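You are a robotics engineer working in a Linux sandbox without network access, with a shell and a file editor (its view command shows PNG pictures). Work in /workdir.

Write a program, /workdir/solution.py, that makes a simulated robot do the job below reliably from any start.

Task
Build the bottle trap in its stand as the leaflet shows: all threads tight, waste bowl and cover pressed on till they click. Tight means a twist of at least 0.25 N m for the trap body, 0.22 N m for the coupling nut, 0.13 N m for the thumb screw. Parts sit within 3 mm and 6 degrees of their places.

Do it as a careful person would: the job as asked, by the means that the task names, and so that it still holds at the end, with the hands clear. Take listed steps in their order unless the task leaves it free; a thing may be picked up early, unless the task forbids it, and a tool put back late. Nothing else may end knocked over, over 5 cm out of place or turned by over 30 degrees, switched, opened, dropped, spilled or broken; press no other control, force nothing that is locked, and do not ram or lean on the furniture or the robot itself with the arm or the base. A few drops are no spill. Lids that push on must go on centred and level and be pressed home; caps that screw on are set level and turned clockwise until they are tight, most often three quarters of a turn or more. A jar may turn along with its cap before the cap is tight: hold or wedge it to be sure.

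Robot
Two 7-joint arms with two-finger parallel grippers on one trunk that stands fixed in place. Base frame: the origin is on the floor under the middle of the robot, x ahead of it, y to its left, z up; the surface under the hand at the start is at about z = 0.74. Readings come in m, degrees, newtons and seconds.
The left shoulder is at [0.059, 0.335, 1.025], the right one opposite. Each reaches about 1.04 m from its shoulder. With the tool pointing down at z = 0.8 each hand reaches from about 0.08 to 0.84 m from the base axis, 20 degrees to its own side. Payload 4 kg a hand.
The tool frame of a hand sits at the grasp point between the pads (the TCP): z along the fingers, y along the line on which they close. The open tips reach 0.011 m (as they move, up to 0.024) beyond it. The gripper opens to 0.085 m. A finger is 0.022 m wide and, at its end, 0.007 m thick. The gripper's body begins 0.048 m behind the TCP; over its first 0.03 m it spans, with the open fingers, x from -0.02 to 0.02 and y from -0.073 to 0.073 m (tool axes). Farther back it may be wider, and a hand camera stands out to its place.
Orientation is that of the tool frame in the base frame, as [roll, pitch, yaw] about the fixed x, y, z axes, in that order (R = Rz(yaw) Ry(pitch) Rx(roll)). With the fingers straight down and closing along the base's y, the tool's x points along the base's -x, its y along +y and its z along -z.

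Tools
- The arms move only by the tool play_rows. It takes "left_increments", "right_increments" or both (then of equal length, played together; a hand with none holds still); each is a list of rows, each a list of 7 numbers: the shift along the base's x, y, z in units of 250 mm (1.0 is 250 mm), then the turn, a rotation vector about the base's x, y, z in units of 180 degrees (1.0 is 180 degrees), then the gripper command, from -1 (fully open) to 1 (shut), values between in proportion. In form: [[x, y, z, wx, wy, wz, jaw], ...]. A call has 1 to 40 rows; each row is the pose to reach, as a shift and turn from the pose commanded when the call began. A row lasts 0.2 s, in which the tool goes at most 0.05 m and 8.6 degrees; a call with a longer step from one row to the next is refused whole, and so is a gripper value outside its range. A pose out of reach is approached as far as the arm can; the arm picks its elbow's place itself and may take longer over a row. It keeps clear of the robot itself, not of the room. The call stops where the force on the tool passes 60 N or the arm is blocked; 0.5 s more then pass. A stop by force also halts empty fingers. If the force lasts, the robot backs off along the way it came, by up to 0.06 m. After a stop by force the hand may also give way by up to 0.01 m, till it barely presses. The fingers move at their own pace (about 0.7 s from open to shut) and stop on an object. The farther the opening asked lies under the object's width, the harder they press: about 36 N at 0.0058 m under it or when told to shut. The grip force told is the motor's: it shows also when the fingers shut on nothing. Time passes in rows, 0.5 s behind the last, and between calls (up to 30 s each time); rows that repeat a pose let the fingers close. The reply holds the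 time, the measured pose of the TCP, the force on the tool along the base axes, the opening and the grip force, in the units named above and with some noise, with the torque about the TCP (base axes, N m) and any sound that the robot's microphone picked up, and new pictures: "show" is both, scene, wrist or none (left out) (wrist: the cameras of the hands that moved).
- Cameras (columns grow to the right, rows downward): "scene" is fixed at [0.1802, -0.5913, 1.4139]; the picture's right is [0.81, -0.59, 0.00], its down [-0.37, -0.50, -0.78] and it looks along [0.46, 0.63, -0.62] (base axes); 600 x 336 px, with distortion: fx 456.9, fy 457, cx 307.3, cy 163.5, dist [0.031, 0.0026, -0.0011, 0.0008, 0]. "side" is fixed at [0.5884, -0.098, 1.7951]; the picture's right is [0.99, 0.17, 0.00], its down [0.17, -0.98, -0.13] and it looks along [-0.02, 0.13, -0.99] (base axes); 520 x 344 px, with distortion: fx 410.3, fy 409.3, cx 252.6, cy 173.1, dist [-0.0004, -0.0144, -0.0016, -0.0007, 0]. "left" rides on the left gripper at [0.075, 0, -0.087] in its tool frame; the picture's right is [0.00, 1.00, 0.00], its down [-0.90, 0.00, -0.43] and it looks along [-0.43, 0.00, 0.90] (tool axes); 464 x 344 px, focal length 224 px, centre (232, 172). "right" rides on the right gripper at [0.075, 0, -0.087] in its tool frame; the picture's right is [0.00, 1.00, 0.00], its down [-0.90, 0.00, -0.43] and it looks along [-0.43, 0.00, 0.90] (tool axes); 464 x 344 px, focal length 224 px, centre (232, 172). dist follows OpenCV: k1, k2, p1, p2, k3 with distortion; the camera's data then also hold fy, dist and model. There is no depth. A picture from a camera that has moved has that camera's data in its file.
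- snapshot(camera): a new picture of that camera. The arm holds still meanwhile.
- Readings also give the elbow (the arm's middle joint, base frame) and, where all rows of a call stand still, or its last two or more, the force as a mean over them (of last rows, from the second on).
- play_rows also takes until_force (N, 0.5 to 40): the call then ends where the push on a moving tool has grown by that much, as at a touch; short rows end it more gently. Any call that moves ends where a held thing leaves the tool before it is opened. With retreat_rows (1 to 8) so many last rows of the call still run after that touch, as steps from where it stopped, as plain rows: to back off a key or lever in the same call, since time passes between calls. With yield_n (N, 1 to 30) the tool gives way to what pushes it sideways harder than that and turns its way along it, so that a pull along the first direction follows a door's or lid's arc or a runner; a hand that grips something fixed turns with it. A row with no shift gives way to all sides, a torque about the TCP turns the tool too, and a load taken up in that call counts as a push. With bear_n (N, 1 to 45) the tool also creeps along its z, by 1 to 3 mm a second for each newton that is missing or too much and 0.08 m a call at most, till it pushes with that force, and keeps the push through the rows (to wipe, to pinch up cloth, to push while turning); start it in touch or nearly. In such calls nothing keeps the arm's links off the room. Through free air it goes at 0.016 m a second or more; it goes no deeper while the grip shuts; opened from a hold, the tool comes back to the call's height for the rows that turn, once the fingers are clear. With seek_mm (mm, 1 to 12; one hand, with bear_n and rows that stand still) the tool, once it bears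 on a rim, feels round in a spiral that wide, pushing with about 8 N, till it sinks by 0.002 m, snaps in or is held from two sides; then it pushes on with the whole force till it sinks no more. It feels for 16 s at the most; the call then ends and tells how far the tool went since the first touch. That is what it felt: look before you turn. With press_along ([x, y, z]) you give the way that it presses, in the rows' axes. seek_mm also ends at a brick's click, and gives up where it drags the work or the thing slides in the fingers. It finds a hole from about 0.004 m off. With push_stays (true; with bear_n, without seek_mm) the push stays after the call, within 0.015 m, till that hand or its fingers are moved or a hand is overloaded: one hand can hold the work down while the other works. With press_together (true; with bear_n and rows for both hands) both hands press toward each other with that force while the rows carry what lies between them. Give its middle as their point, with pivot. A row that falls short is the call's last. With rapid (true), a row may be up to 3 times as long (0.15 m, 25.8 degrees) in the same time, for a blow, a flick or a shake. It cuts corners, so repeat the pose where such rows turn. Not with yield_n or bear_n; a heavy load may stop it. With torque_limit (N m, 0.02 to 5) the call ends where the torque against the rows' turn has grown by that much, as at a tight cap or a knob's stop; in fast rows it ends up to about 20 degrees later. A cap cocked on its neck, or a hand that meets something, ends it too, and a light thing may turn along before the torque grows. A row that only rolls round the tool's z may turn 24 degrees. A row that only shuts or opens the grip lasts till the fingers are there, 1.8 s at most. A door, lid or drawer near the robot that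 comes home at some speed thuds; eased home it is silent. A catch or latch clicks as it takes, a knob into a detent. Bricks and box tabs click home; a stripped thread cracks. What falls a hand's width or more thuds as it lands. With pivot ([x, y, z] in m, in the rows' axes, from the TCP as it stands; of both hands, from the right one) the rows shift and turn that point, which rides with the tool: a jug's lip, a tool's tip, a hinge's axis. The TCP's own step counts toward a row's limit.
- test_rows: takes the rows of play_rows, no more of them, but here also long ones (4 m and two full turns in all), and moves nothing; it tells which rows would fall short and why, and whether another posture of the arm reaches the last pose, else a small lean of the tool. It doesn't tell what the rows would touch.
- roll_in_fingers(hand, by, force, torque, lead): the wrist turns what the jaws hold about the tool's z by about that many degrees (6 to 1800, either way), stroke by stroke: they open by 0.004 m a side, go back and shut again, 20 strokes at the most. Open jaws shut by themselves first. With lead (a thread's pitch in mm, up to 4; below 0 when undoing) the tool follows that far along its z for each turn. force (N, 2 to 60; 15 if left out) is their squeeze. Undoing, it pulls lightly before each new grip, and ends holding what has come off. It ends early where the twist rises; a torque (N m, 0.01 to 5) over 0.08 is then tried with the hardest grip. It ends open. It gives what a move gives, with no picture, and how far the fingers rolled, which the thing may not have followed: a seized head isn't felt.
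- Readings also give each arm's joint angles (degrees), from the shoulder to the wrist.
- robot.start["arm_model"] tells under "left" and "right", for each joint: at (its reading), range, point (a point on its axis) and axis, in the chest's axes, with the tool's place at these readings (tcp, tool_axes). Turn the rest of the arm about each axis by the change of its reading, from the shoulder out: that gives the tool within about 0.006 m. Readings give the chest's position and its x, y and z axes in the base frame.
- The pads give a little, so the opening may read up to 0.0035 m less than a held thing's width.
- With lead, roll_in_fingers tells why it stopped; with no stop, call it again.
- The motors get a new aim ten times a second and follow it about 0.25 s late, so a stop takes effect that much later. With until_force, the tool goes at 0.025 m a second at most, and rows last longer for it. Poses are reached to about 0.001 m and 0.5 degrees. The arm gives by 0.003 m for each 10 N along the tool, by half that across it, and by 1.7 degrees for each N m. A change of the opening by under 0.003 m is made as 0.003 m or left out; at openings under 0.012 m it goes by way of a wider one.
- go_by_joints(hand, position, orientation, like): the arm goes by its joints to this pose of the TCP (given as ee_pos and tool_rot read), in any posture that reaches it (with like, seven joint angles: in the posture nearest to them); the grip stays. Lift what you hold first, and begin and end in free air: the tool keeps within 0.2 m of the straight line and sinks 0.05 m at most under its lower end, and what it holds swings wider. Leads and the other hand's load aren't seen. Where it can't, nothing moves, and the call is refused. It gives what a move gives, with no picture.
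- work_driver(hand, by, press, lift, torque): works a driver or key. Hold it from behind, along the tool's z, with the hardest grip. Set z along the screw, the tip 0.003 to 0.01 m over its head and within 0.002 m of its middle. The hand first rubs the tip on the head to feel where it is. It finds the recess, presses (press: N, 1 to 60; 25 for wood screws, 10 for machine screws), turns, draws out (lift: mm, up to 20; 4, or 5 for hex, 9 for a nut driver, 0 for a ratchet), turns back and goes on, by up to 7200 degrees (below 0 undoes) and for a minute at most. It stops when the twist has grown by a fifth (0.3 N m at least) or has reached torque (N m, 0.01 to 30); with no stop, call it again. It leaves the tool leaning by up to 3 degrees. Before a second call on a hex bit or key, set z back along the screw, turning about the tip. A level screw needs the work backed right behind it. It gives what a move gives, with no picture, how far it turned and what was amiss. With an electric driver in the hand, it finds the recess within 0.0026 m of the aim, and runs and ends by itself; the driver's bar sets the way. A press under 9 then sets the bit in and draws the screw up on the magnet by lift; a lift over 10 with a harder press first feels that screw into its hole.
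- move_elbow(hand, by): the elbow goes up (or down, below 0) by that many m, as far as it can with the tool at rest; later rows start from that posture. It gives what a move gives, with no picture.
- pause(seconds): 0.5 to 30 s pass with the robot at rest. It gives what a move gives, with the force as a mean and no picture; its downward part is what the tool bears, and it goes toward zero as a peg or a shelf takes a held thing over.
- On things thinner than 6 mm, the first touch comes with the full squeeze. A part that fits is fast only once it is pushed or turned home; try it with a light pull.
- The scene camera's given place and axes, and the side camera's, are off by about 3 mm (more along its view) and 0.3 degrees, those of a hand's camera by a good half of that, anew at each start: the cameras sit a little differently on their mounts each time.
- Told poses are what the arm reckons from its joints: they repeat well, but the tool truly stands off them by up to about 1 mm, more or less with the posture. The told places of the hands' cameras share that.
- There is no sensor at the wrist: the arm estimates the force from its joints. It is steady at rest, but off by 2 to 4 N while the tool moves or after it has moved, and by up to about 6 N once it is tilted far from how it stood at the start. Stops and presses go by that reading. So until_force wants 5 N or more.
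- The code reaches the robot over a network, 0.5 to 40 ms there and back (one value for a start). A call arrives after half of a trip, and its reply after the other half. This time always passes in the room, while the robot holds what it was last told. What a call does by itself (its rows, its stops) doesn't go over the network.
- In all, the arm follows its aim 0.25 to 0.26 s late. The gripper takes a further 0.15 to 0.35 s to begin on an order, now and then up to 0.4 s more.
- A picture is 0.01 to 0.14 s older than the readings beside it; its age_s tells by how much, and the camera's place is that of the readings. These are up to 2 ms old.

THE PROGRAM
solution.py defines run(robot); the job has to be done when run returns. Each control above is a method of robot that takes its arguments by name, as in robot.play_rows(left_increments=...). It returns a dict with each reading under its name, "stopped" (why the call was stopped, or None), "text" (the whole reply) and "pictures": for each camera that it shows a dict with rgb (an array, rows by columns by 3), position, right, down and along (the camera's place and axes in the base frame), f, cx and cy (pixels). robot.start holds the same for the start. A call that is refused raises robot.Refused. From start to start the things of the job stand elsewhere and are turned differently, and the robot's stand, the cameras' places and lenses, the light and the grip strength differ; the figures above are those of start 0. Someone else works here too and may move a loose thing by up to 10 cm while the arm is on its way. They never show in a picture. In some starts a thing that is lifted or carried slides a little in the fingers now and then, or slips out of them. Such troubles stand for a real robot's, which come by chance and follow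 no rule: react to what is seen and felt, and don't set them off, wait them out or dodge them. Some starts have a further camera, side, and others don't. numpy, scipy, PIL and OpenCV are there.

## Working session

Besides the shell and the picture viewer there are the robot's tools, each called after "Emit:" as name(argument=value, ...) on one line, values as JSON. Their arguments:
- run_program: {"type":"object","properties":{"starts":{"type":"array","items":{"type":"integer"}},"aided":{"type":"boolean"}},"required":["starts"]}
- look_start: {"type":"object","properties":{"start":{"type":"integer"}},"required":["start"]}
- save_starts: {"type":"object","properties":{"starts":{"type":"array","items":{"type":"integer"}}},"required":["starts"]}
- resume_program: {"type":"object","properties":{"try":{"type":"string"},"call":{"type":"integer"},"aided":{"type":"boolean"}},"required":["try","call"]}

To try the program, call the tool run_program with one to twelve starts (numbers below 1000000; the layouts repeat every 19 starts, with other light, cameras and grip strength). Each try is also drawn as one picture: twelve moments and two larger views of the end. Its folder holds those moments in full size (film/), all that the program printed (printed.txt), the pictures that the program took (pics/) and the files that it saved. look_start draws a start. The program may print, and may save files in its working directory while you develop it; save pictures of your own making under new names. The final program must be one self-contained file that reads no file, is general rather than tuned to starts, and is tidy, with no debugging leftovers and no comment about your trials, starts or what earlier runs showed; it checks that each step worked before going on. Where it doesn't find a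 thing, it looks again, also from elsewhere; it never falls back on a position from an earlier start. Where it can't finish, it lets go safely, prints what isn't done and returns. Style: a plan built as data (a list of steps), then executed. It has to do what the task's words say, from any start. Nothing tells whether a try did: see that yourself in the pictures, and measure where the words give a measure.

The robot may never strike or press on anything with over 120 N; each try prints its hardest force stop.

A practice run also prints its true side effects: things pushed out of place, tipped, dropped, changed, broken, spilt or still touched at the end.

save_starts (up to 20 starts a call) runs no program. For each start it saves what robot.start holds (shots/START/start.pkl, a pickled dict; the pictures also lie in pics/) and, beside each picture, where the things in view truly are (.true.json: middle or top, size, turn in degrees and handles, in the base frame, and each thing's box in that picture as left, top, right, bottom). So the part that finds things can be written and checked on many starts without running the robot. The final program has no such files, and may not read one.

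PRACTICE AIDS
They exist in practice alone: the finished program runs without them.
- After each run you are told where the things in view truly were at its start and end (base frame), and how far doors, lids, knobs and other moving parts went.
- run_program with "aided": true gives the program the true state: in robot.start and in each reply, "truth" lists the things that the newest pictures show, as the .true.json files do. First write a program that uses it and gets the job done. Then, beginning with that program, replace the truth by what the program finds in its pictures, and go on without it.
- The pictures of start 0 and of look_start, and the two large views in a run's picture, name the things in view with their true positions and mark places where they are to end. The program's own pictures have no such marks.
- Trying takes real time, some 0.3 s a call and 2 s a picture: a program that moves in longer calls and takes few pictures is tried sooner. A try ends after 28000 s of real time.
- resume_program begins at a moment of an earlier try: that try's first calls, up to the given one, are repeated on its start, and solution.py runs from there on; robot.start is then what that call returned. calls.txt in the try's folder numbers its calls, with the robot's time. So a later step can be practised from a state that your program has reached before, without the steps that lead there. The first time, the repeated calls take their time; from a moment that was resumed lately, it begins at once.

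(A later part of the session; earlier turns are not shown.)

```bash
cd /workdir && cat src/e_scene.py
```

```text
# ---------------------------------------------------------------- finding things

CELL = 2 * MM
TABLE_FRONT = 0.06       # the table ends within this much of the board's front
CONVINCING, UPSIDE_DOWN_DOUBT, OFF_BOARD_DOUBT, LEANING_DOUBT = 0.36, 0.13, 0.05, 0.03
LEVEL, ASKEW = (6, 6, 0.5, 0.3, 0.3, 12), (6, 6, 5, 10, 10, 12)


def evidence(views, colour, points):
    """From -0.5 to 0.5, how well the views agree that there is something of this colour at each point."""
    total, count = 0.0, 0.5
    for view in views:
        at = view.pixels(view.project(points))
        total, count = total + (view.share(colour)[at] - 0.5) * view.free[at], count + view.free[at]
    return np.float32(total / count)


def footprint(points, cell):
    """A filter that answers to the ground covered by the points, with other colours round it."""
    half = int(np.linalg.norm(points[:, :2], axis=1).max() / cell) + 7
    covered = np.zeros((2 * half + 1,) * 2, np.uint8)
    covered[tuple(np.round(points[:, :2] / cell).astype(int).T + half)] = 1
    covered = cv2.morphologyEx(covered, cv2.MORPH_CLOSE, np.ones((3, 3), np.uint8))
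    distance = ndimage.distance_transform_edt(~ndimage.binary_fill_holes(covered))
    border = (distance > 2) & (distance < 7)
    return np.float32(covered / covered.sum() - 0.6 * border / border.sum())


def likely_poses(item, rest, views, ground, count, where=True, step=12, apart=0.03):
    """The poses on the ground, a grid of points, at which the item's colour fills its footprint best."""
    rest = shift(*-apply(rest, item.shape.middle)[:2]) @ rest
    cloud = apply(rest, item.shape.cloud)
    heights = np.arange(cloud[:, 2].min() + item.height / 2, cloud[:, 2].max(), 4 * MM) if item.is_ring else [np.median(cloud[:, 2])]
    found = np.max([evidence(views, item.colour, ground + EZ * height) for height in heights], 0)
    yaws = np.arange(0, (item.period if abs(rest[2, 2]) > 0.99 else 360) or 1, step)
    cell = ground[1, 0, 0] - ground[0, 0, 0]
    answers = np.array([cv2.filter2D(found, -1, footprint(cloud @ turn(EZ, yaw).T, cell)) for yaw in yaws])
    answers = np.where(where, answers, -1)
    best, poses = answers.max(0), []
    for _ in range(count):
        at = np.unravel_index(best.argmax(), best.shape)
        if best[at] < 0.4 * answers.max():
            break
        poses.append(frame(turn(EZ, yaws[answers[:, at[0], at[1]].argmax()]), ground[at]) @ rest)
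        best[np.linalg.norm(ground - ground[at], axis=2) < apart] = -1
    return poses


def best_views(views, item, pose, others=(), count=4):
    """The views that show most of the item, and largest."""
    shown = [view.shown(item, pose, others) for view in views]
    worth = [share ** 2 / np.linalg.norm(view.eye - pose[:3, 3]) for view, share in zip(views, shown)]
    return [views[i] for i in np.argsort(worth)[::-1][:count] if shown[i] > 0.2]


def agreement(item, pose, views, others=(), moves=np.zeros((1, 3))):
    """From 0 to 1, how well the views bear out the item at the pose, after each of the moves."""
    total, weight = np.zeros(len(moves)), 0.05
    for view in views:
        score, shown = view.agreement(item, pose, others, moves)
        total, weight = total + score * shown, weight + shown
    return total / weight


def track(item, pose, views, others=(), reach=8 * MM, slack=LEVEL):
    """Looks for the item on the level near a pose; returns how convincing the find is, and its pose."""
    views = best_views(views, item, pose, others)
    moves = level_moves(reach, CELL)
    pose = shift(*moves[agreement(item, pose, views, others, moves).argmax()]) @ pose
    pose = fit(item.shape, pose, views, slack, others)
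    return agreement(item, pose, views, others)[0], pose


def ground_grid(centre, half_size, cell=CELL):
    x, y = (np.arange(middle - half, middle + half, cell) for middle, half in zip(centre[:2], half_size))
    return np.stack(np.broadcast_arrays(x[:, None], y, centre[2]), -1)


def find_slab(item, views, ground, load=()):
    """Finds the board or the stand, with its load, whichever way round it lies; returns the score and the pose."""
    poses = [frame(turn(EZ, wrap(heading(pose[:3, 0]), 180) + extra), pose[:3, 3])
             for pose in likely_poses(item, np.eye(4), views, ground, 4 if load else 1, step=3, apart=0.1)
             for extra in range(0, int(item.period), 180)]
    return max((track(item, pose, views, [(shape, pose @ place) for shape, place in load], 24 * MM, (8, 8, 1, 0.1, 0.1, 3))
                for pose in poses), key=lambda find: find[0])


def is_upright(pose):
    return bool(pose[2, 2] > 0.75)


def keyed(pose, views, others=()):
    """The cup's pose, turned about its axis to where the views show the edges of its hexagon foot."""
    barrel, foot = (Shape(solid) for solid in CUP.shape.solids)
    turns, scores = [frame(turn(EZ, spin)) for spin in np.arange(CUP.period)], 0
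    for view in views:
        centred = fit(barrel, pose, [view], (2, 2, 0.3, 0.3, 0.3, 0.3), others)
        scores += np.array([view.clarity(foot, centred @ spin, [(barrel, centred), *others])[0] for spin in turns])
    return pose @ turns[ndimage.gaussian_filter1d(scores, 2, mode="wrap").argmax()]


def mouthed(pose, views, others):
    """The sieve's pose, or the same end for end, whichever has its mouth where the views show one."""
    options = [fit(SIEVE.shape, pose @ flip, views, LEVEL, others) for flip in (np.eye(4), frame(turn(EX, 180), EZ * SIEVE.height))]
    return max(options, key=lambda option: sum(view.clarity(SIEVE.shape, option, others, toll=0.3)[0] for view in views))


def shared_out(items, finds):
    """The finds, best first, led by those that give each item a spot of its own with the best scores in all."""
    finds, spots, best = sorted(finds, key=lambda find: -find[0]), [], {}
    for find in finds:
        _, pose, item, _ = find
        middle = apply(pose, item.shape.middle)[:2]
        spot = next((i for i, other in enumerate(spots) if np.linalg.norm(other - middle) < 20 * MM), len(spots))
        spots += [middle] * (spot == len(spots))
        best.setdefault((items.index(item), spot), find)
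    table = np.zeros((len(items), len(spots)))
    for at, find in best.items():
        table[at] = max(find[0] - CONVINCING, 0)
    chosen = [best[at] for at in zip(*optimize.linear_sum_assignment(-table)) if table[at]]
    return sorted(chosen, key=lambda find: -find[0]) + finds


class Scene:
    """Where the board, the stand and the parts are, and which parts are built in."""

    def __init__(self, board, stand):
        self.board, self.stand = board, stand
        self.poses, self.scores, self.built, self.fallen, self.reliefs = {}, {}, [], set(), {}
        self.grid = ground_grid(board[:3, 3], (0.45, 0.6))
        self.backdrop = np.zeros(self.grid.shape[:2])

    def floor(self, points):
        """The height of the table, the board or the stand's plate under each point."""
        height = np.full(np.shape(points)[:-1], self.board[2, 3] - BOARD_THICKNESS)
        for item, pose in ((BOARD, self.board), (STAND, self.stand)):
            slab = item.shape.solids[0]
            over = np.all(np.abs(apply(inverse(pose), points)[..., :2]) < slab.high[:2], -1)
            height = np.where(over, pose[2, 3] + slab.high[2], height)
        return height

    def clearance(self, item, pose):
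        """How far the item at this pose is above the floor, or a ring above the rails; below 0 if it is sunk in."""
        points = apply(pose, item.shape.cloud)
        points[:, :2] -= 2.5 * MM * unit(points[:, :2] - points[:, :2].mean(0))
        on_rails = FIXTURES.contains(apply(inverse(self.board), points) * (1, 1, 0) + EZ * RAIL_HEIGHT / 2)
        return np.min(points[:, 2] - self.floor(points) - RAIL_HEIGHT * on_rails * item.is_ring)

    def cells(self, points):
        index = np.round((points[..., :2] - self.grid[0, 0, :2]) / CELL).astype(int)
        return tuple(np.moveaxis(np.clip(index, 0, np.array(self.grid.shape[:2]) - 1), -1, 0))

    def others(self, *without):
        return [(item.shape, pose) for item, pose in self.poses.items() if item not in without]

    def move_tower(self, stand):
        """Moves the stand on the level, with all that is built in it."""
        stand = frame(turn(EZ, heading(stand[:3, 0])), (*stand[:2, 3], self.stand[2, 3]))
        for item in self.built:
            self.poses[item] = stand @ inverse(self.stand) @ self.poses[item]
        self.stand = stand

    def on_tower(self, pose):
        """Whether something at this pose is in the stand or over it."""
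        offset = pose[:3, 3] - self.stand[:3, 3]
        return bool(np.linalg.norm(offset[:2]) < 25 * MM and offset[2] > 15 * MM)

    def relief(self, *without):
        key = [pose.tobytes() for pose in (self.stand, *(pose for _, pose in self.others(*without)))]
        if self.reliefs.get(without, [None])[0] != key:
            self.reliefs = {**dict(list(self.reliefs.items())[-1:]), without: (key, Relief(self, without))}
        return self.reliefs[without][1]

    def top(self, *without):
        """The height of the highest part."""
        return max([apply(pose, shape.cloud)[:, 2].max() for shape, pose in self.others(*without)] + [self.board[2, 3] + 0.04])

    def clashes(self, item, pose):
        """Whether the item at this pose would share its room with another part or with the leaflet."""
        def share_inside(shape, pose, box, place):
            local = apply(inverse(place) @ pose, shape.samples)
            return np.all((local > box.cloud.min(0)) & (local < box.cloud.max(0)), 1).mean()

        return np.mean(self.backdrop[self.cells(apply(pose, item.shape.samples))] > 0) > 0.15 or any(
            share_inside(item.shape, pose, *other) > 0.3 or share_inside(*other, item.shape, pose) > 0.55
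            for other in self.others(item))

    def tops_tower(self, item, pose, views):
        """Whether the edges in the views fit the tower better with the item at this pose than without it."""
        def clarity(things):
            return sum(view.clarity(*thing, [other for other in things if other is not thing], toll=0.3)[0]
                       for thing in things for view in views)

        below = [(part.shape, self.poses[part]) for part in self.built[-4:]]
        return clarity([*below, (item.shape, pose)]) > clarity(below)

    def leaning(self, item, pose, views):
        """The best find near a pose for a part that has fallen and may lean on something, or lie on it."""
        views, others, options = best_views(views, item, pose), self.others(), []
        moves = np.array(list(itertools.product(range(-12, 13, 3), range(-12, 13, 3), (0, 4, 8)))) * MM
        for tilt, side in [(0, 0), *itertools.product((10, 22, 36, 52), range(0, 360, 40))]:
            tilted = turned_about(pose, apply(pose, item.shape.middle), turn(turn(EZ, side)[:, 0], tilt))
            points = apply(tilted, item.shape.cloud)
            tilted = shift(z=self.floor(points).min() - points[:, 2].min()) @ tilted
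            tried = moves if tilt else np.concatenate([moves + EZ * height * MM for height in range(0, 60, 12)])
            scores = agreement(item, tilted, views, others, tried)
            options.append((scores.max(), shift(*tried[scores.argmax()]) @ tilted))
        best = sorted(options, key=lambda option: -option[0])[:3]
        return max((track(item, pose, views, others, 2 * MM, ASKEW) for _, pose in best), key=lambda find: find[0])

    def spun(self, item, pose, views):
        """The pose, turned within the item's outline to where the views bear it out best."""
        others = self.others()
        views = best_views(views, item, pose, others, 6)
        if item is not BODY:
            return (keyed if item is CUP else mouthed)(pose, views, others)
        flips = [np.eye(4)] + [frame(turn(EX, 180), EZ * 63 * MM)] * bool(abs(pose[2, 2]) < 0.5)
        return max((pose @ flip @ frame(turn(EZ, spin)) for flip in flips for spin in range(0, 360, 10)),
                   key=lambda option: agreement(item, option, views, others)[0] + 10 * min(self.clearance(item, option), 0))

    def districts(self, margin, afar):
        """Where a part can be: grids of points, which of the points count, and the doubt on a find there."""
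        corners = apply(self.board, [(x, y, 0) for x in (-1, 1) for y in (-1, 1)] * np.r_[BOARD_HALF_SIZE, 0])
        ground = ground_grid(self.board[:3, 3], np.ptp(corners, axis=0) / 2 + (0.2 if afar else margin))
        ground[..., 2] = self.floor(ground)
        near = np.all(np.abs(apply(inverse(self.board), ground)[..., :2]) < BOARD_HALF_SIZE + margin, -1)
        free = (self.backdrop[self.cells(ground)] == 0) & (ground[..., 0] > corners[:, 0].min() - TABLE_FRONT)
        plate = ground_grid(self.stand[:3, 3] + EZ * STAND.shape.solids[0].high[2], (0.15, 0.15))
        on_plate = self.floor(plate) > plate[..., 2] - MM
        return [(ground, near & free, 0.0)] + [(plate, on_plate, 0.0), (ground, ~near & free, OFF_BOARD_DOUBT)] * afar

    def candidates(self, item, views, districts, mishap):
        """Where the views may show the item, each time with the score, the pose, the item and the slack for a fit."""
        rivals, free, covered = sum(other.colour in kin_of(item.colour) for other in PARTS), [], []
        on_edge = [frame(turn(EX, tilt), EZ * (item.shape.reach + up * MM)) for tilt, up in ((75, 0), (88, 12)) if mishap and item.is_ring]
        for rest, (ground, where, doubt) in itertools.product(item.rests + on_edge, districts):
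            slack = ASKEW if item is BODY and abs(rest[2, 2]) < 0.99 else LEVEL
            for pose in likely_poses(item, rest, views, ground, 3 + rivals * (where is districts[0][1]), where):
                clashes = self.clashes(item, pose)
                if mishap or not clashes:
                    score, pose = track(item, pose, views, self.others() * (not clashes), slack=slack)
                    afloat = abs(self.clearance(item, pose)) > 4 * MM
                    (covered if clashes else free).append((score - doubt - 2 * LEANING_DOUBT * afloat, pose, slack))
        free, covered = (sorted(finds, key=lambda find: -find[0]) for finds in (free, covered))
        if not free or free[0][0] < max(0.9 * self.scores.get(item, 0), CONVINCING):
            leaning = [self.leaning(item, pose, views) for _, pose, _ in free[:3] + covered[:3]]
            free += [(score - LEANING_DOUBT, pose, ASKEW) for score, pose in leaning]
        return [(score - UPSIDE_DOWN_DOUBT * (item not in self.fallen and pose[2, 2] < -0.9), pose, item, slack)
                for score, pose, slack in free]

    def search(self, items, views, margin=0.03, afar=True, bar=0.7):
        """Searches the board with a margin round it, and if asked the whole table; returns the items not found.

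        The bar is how convincing a find has to be, as a share of the item's first one."""
        for item in items:
            self.poses.pop(item, None)
        districts = self.districts(margin, afar)
        finds = [find for item in items for find in self.candidates(item, views, districts, afar)]
        for score, pose, item, slack in shared_out(items, finds):
            least = max(CONVINCING, bar * self.scores.get(item, 0))
            if score > least and item not in self.poses and not self.clashes(item, pose):
                if item in (CUP, SIEVE, BODY):
                    slack = slack[:5] + (0.3,) if item is CUP else slack
                    score, pose = track(item, self.spun(item, pose, views), views, self.others(), slack=slack)
                if item.is_ring and pose[2, 2] < 0:
                    pose = pose @ frame(turn(EX, 180), EZ * item.height)
                afloat = self.clearance(item, pose)
                self.poses[item] = shift(z=-afloat * (afloat < 2.5 * MM)) @ pose
                self.scores.setdefault(item, score)
        return [item for item in items if item not in self.poses]

    def map_backdrop(self, views):
        """Takes whatever hides the table behind the board for a slope like that of the propped leaflet."""
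        table = self.grid - EZ * BOARD_THICKNESS
        bare = np.zeros(table.shape[:2], np.float32)
        for view in views:
            at = view.pixels(view.project(table))
            bare = np.maximum(bare, (view.share("table") + view.share("board"))[at] * view.free[at])
        for shape, pose in self.others():
            bare[self.cells(apply(pose, shape.cloud))] = 1
        hidden = cv2.morphologyEx(np.uint8(bare < 0.5), cv2.MORPH_OPEN, np.ones((12, 12), np.uint8))
        behind = apply(inverse(self.board), table)[..., 0] * np.sign(self.board[0, 0]) - BOARD_HALF_SIZE[0]
        self.backdrop = hidden * (behind > 0) * (table[..., 2] + np.minimum(0.01 + 1.6 * behind, 0.26))


class Relief:
    """The heights of all that stands on the table, widened by a few margins."""

    MARGINS = (12 * MM, 8 * MM, 4 * MM, 2 * MM)

    def __init__(self, scene, without=()):
        self.cells = scene.cells
        heights = np.float32(np.maximum(scene.floor(scene.grid), scene.backdrop))
        for shape, pose in [(FIXTURES, scene.board), (STAND.shape, scene.stand)] + scene.others(*without):
            points = apply(pose, shape.cloud)
            np.maximum.at(heights, self.cells(points), points[:, 2])
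        discs = [cv2.getStructuringElement(cv2.MORPH_ELLIPSE, (2 * round(m / CELL) + 1,) * 2) for m in self.MARGINS]
        self.heights = [cv2.dilate(heights, disc) for disc in discs]

    def room(self, points):
        """The widest margin with which the points can be lowered to where they are, or 0."""
        at, height = self.cells(points), points[:, 2]
        for margin, heights in zip(self.MARGINS, self.heights):
            if np.all(height - np.minimum(height - height.min(), margin) / 2 > heights[at] + 0.1 * MM):
                return margin
        return 0.0

    def lack(self, points):
        """How far the points have to rise to be well clear."""
        return np.max(self.heights[0][self.cells(points)] - points[:, 2]) + self.MARGINS[0]
```

```bash
cd /workdir && cat src/f_arm.py src/i_plan.py
```

```text
# ---------------------------------------------------------------- arms

class Trouble(Exception):
    """Something did not go as planned; the step may be tried again."""


class Arm:
    """One arm: its readings, a model of its reach with the elbow up, and its moves."""

    ROLL_LIMIT, BEND_RANGE = 150.0, (28.0, 112.0)

    def __init__(self, robot, side):
        self.robot, self.side = robot, side
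        start, model = robot.start, robot.start["arm_model"][side]
        chest = frame(np.transpose(start["chest axes"]), start["chest position"])
        joints = apply(chest, [model["point"][i] for i in (1, 3, 5)] + [model["tcp"]])
        self.shoulder, self.outward = joints[0], np.sign(joints[0][1])
        self.upper, self.fore, self.hand = np.linalg.norm(np.diff(joints, axis=0), axis=1)
        self.longest = self.upper + self.fore - 8 * MM
        self.roll_sign = np.sign(np.dot(model["axis"][6], model["tool_axes"][2]))
        self.correction, self.mount, self.tint = np.zeros(3), np.eye(4), None
        self.held, self.in_hand, self.held_width, self.clicked = None, None, 0.0, False
        self.read(start)
        self.aim, self.opening = self.pose, FULL_OPENING

    def read(self, reply):
        value = {key[len(self.side) + 1:]: np.array(v) for key, v in reply.items() if key.startswith(self.side)}
        rot = Rotation.from_euler("xyz", value["tool_rot"], degrees=True).as_matrix()
        self.pose = frame(rot, value["ee_pos"] + self.correction)
        self.force, self.torque, self.joints = value["force"], value["ft_torque"], value["joint angles"]
        self.width, self.squeeze, self.elbow = float(value["width"]), float(value["grasp_force"]), value["elbow"]
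        heard = " ".join(line for line in reply.get("text", "").splitlines() if line.startswith("heard"))
        self.clicked |= "snap" in heard or "click" in heard
        self.reply = reply

    def correct(self, offset):
        """Takes it that the hand truly stands this far from where it was thought to."""
        self.correction = self.correction + offset
        self.pose, self.aim = shift(*offset) @ self.pose, shift(*offset) @ self.aim

    def rest(self):
        self.read(self.robot.pause(seconds=0.5))

    def look(self):
        self.rest()
        picture = self.robot.snapshot(camera=self.side)["pictures"][self.side]
        picture = {**picture, "position": picture["position"] + self.correction}
        return View(picture, self.pose, self.width, self.mount, self.tint)

    @property
    def load(self):
        """The pose of the held part."""
        return self.pose @ self.in_hand

    def cloud(self):
        """Points on the hand and on what it holds, in the tool's frame."""
        held = [apply(self.in_hand, self.held.shape.cloud[::3])] if self.held else []
        return np.concatenate([hand_cloud(self.held_width if self.held else self.opening), *held])

    def posture(self, pose):
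        """Distance from shoulder to wrist, and the wrist's bend and roll, at this pose or at each of a stack of them."""
        span = pose[..., :3, 3] - self.hand * pose[..., :3, 2] - self.shoulder
        stretch, along = np.linalg.norm(span, axis=-1, keepdims=True), unit(span)
        foot = np.clip((self.upper ** 2 - self.fore ** 2 + stretch ** 2) / (2 * stretch), -self.upper, self.upper)
        forearm = span - foot * along - np.sqrt(self.upper ** 2 - foot ** 2) * unit(EZ - along[..., 2:] * along)
        x, y, z = np.einsum("...i,...ij->j...", forearm, pose[..., :3, :3])
        return np.linalg.norm(span, axis=-1), np.degrees(np.arctan2(np.hypot(x, y), z)), -np.degrees(np.arctan2(y, x))

    def effort(self, pose):
        """How awkward the pose, or each of a stack, is for this arm; infinite if it is out of reach."""
        stretch, bend, roll = self.posture(pose)
        reached = ((0.36 < stretch) & (stretch <= self.longest) & (abs(roll) < self.ROLL_LIMIT)
                   & (self.BEND_RANGE[0] < bend) & (bend < self.BEND_RANGE[1]))
        return (roll / 120) ** 4 + 3 * stretch + 12 * np.maximum(stretch - self.longest + 0.05, 0) + np.where(reached, 0, np.inf)

    def rolled(self, pose, roll):
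        """The pose, brought within reach and with the wrist rolled this far from its middle."""
        pose = self.leaned(pose)
        return pose @ frame(turn(EZ, roll - self.posture(pose)[2]))

    def leaned(self, pose):
        """The pose, leaned away from the shoulder by as little as brings it within reach."""
        hinge = unit(np.cross(pose[:3, 2], pose[:3, 3] - self.shoulder))
        for _ in range(40):
            stretch, bend, _ = self.posture(pose)
            excess = max(np.degrees((stretch - self.longest) / self.hand), (bend - self.BEND_RANGE[1]) / 2 - 1)
            if excess <= 0:
                break
            pose = turned_about(pose, pose[:3, 3], turn(hinge, excess + 0.02))
        return pose

    def rows(self, start, poses):
        jaw, spin = 1 - 2 * self.opening / FULL_OPENING, np.zeros(3)
        for pose in poses:
            short = rotation_vector(pose[:3, :3] @ start[:3, :3].T)
            spin = min(short, short - 360 * unit(short), key=lambda option: np.linalg.norm(option - spin))
            yield [*((pose[:3, 3] - start[:3, 3]) / 0.25).tolist(), *(spin / 180).tolist(), float(jaw)]

    def play(self, poses, **options):
        """Goes through the poses, one a row; returns why it stopped early, or None."""
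        for first in range(0, len(poses), 36):
            batch = poses[first:first + 36]
            self.read(self.robot.play_rows(**{self.side + "_increments": list(self.rows(self.aim, batch))}, **options))
            stopped = self.reply["stopped"]
            self.aim = self.pose if stopped else batch[-1]
            if stopped and "left the tool" in stopped and self.held:
                raise Trouble(f"the {self.held.name} has left the fingers")
            if stopped:
                return stopped
        return None

    def follow(self, poses):
        """Goes through the poses in free air and checks that the hand arrives with what it holds."""
        while poses:
            poses = self.line(self.aim, poses[0], 0.049) + poses[1:]
            batch, poses = poses[:15], poses[15:]
            stopped = self.play(batch)
            if stopped and "left the tool" in stopped:
                nearest = np.argmin([np.dot(gap(self.pose, pose), (200, 1)) for pose in batch])
                poses = batch[nearest:] + poses
                continue
            distance, angle = gap(self.pose, self.aim)
            if distance > 1.5 * MM or angle > 1:
                self.aim = self.pose
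            if stopped or distance > 10 * MM or angle > 3:
                raise Trouble(f"the {self.side} hand did not arrive ({stopped or 'it fell short'})")
            if len(batch) > 4:
                self.raise_elbow()

    def raise_elbow(self):
        """Rolling the wrist swings the elbow aside; this brings it back up."""
        along = unit(self.pose[:3, 3] - self.hand * self.pose[:3, 2] - self.shoulder)
        if angle_between(np.cross(along, self.elbow - self.shoulder), np.cross(along, EZ)) > 18:
            self.read(self.robot.move_elbow(hand=self.side, by=0.25))

    def unwind(self):
        """Turns a shoulder or a wrist back that has spun round on the way; the hand has to be in free air."""
        if abs(self.joints[0]) > 110 or self.joints[5] < 0:
            angles = Rotation.from_matrix(self.aim[:3, :3]).as_euler("xyz", degrees=True)
            like = [0, 20, 0, 90, 0, 70, float(self.roll_sign * self.posture(self.aim)[2])]
            self.read(self.robot.go_by_joints(hand=self.side, position=(self.aim[:3, 3] - self.correction).tolist(),
                                              orientation=angles.tolist(), like=like))
            self.aim = self.pose

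    def line(self, start, end, step=0.04):
        distance, angle = gap(start, end)
        count = int(np.ceil(max(distance / step, angle / 8, 1)))
        return [blend(start, end, (i + 1) / count) for i in range(count)]

    def swing(self, start, end):
        """A straight path on which the wrist rolls the way that keeps it off its stop."""
        now = self.roll_sign * self.joints[6]
        first, last = now + wrap(self.posture(start)[2] - now), self.posture(end)[2]
        level = start.copy()
        level[:3, 3] = end[:3, 3]
        hinge = np.cross(start[:3, 2], end[:3, 2])
        level[:3, :3] = turn(unit(hinge), angle_between(start[:3, 2], end[:3, 2])) @ start[:3, :3]
        count, path = int(max(gap(start, level)[0] / 0.04, (gap(start, level)[1] + abs(last - first)) / 7.5)) + 1, []
        for share in np.arange(1, count) / count:
            pose = self.leaned(blend(start, level, share))
            path.append(pose @ frame(turn(EZ, first + share * (last - first) - self.posture(pose)[2])))
        return [pose for a, b in zip([start] + path, path + [end]) for pose in self.line(a, b, 0.048)]

    def move(self, goal, step=0.04):
        self.follow(self.line(self.aim, goal, step))

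    def settle(self, goal):
        """Goes to a pose near by and corrects what is left by the readings."""
        self.move(goal)
        tried = 0.0
        for _ in range(6):
            distance, angle = gap(self.pose, goal)
            tried += distance / 2
            if distance < 0.35 * MM and angle < 0.25 or tried > 4 * MM:
                break
            self.aim = blend(goal, self.pose, 0.5)
            self.play([goal])

    def feel(self, goal, force=7.0, step=2.5 * MM):
        """Goes slowly toward the goal; returns whether it met something on the way."""
        stopped = self.play(self.line(self.aim, goal, step), until_force=force)
        if stopped and "left the tool" in stopped:
            return self.feel(goal, force, step)
        return bool(stopped)

    def roll(self, degrees, step, **options):
        """Rolls the tool round its own axis; returns why it stopped early, or None."""
        angles = np.linspace(0, degrees, int(np.ceil(abs(degrees) / step)) + 1)[1:]
        return self.play([self.aim @ frame(turn(EZ, angle)) for angle in angles], **options)

    def rise(self, height, step=0.04):
        self.move(self.leaned(shift(z=height) @ self.aim), step)

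    def set_opening(self, opening):
        self.opening = float(np.clip(opening, 0, FULL_OPENING))
        return self.play([self.aim])

    def grip(self, item, width):
        self.set_opening(0)
        self.held_width = width
        if abs(self.width - width) > 4 * MM:
            raise Trouble(f"the fingers missed the {item.name}")

    def holds(self):
        return self.held is not None and abs(self.width - self.held_width) < 4.5 * MM
# ---------------------------------------------------------------- the plan

@dataclass(frozen=True)
class Step:
    """One step of the leaflet (lengths in mm)."""

    skill: object
    part: Item
    guide: Item = None       # the piece on which the part is lined up
    rim: float = 0.0         # height above the board of what the part has to pass
    ledge: float = 0.0       # and of the ledge round its hole, where that lies deeper
    early: float = 0.0       # how far above its seat the fingers let go of it
    lead: float = 0.0        # of the thread
    torque: float = 0.0      # N m from which the thread is tight
    push: float = 0.0        # N to bear down with


PLAN = [
    Step(Builder.place, CUP, guide=STAND, rim=34),
    Step(Builder.place, SIEVE, guide=CUP, rim=78),
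    Step(Builder.place, SEAL, guide=CUP, rim=88),
    Step(Builder.place, BODY, guide=CUP, rim=88),
    Step(Builder.screw, BODY, lead=2, torque=0.25, push=24),
    Step(Builder.place, PIPE, guide=BODY, rim=141),
    Step(Builder.place, WASHER, guide=PIPE, rim=196),
    Step(Builder.place, SLIP_RING, guide=PIPE, rim=196),
    Step(Builder.place, NUT, guide=PIPE, rim=196),
    Step(Builder.screw, NUT, lead=2, torque=0.22, push=22),
    Step(Builder.place, BOWL, guide=PIPE, rim=196),
    Step(Builder.press, BOWL, push=35),
    Step(Builder.place, GASKET, guide=BOWL, rim=226),
    Step(Builder.place, FIBRE_WASHER, guide=BOWL, rim=226),
    Step(Builder.place, STRAINER, guide=BOWL, rim=227, early=4.5),
    Step(Builder.place, SCREW, guide=STRAINER, rim=230, ledge=213.4),
    Step(Builder.wring, SCREW, lead=1, torque=0.13),
    Step(Builder.place, COVER, guide=SCREW, rim=245),
    Step(Builder.press, COVER, push=35),
]
ATTEMPTS = 14


def persist(robot, action, recover=lambda trouble: None):
    """Does something, recovering from troubles and trying again; returns the last trouble if it never works."""
    trouble, attempts = None, ATTEMPTS
    while attempts > 0:
        try:
            if trouble:
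                recover(trouble)
            action()
            return None
        except (Trouble, robot.Refused) as error:
            trouble = error.with_traceback(None)
            attempts -= ATTEMPTS / 2 if isinstance(error, Lost) else 1
    return trouble


def run(robot):
    builder, todo = Builder(robot), list(PLAN)
    trouble = persist(robot, builder.survey)
    while todo and not trouble:
        step = todo[0]
        trouble = persist(robot, partial(step.skill, builder, step), partial(builder.recover, step))
        todo = todo if trouble else todo[1:]
    if builder.scene:
        persist(robot, builder.clear_hands)
    if trouble:
        print(f"Stopped: {trouble}. Not done:", ", ".join(f"{step.skill.__name__} the {step.part.name}" for step in todo))
    else:
        print("The bottle trap is built.")
```

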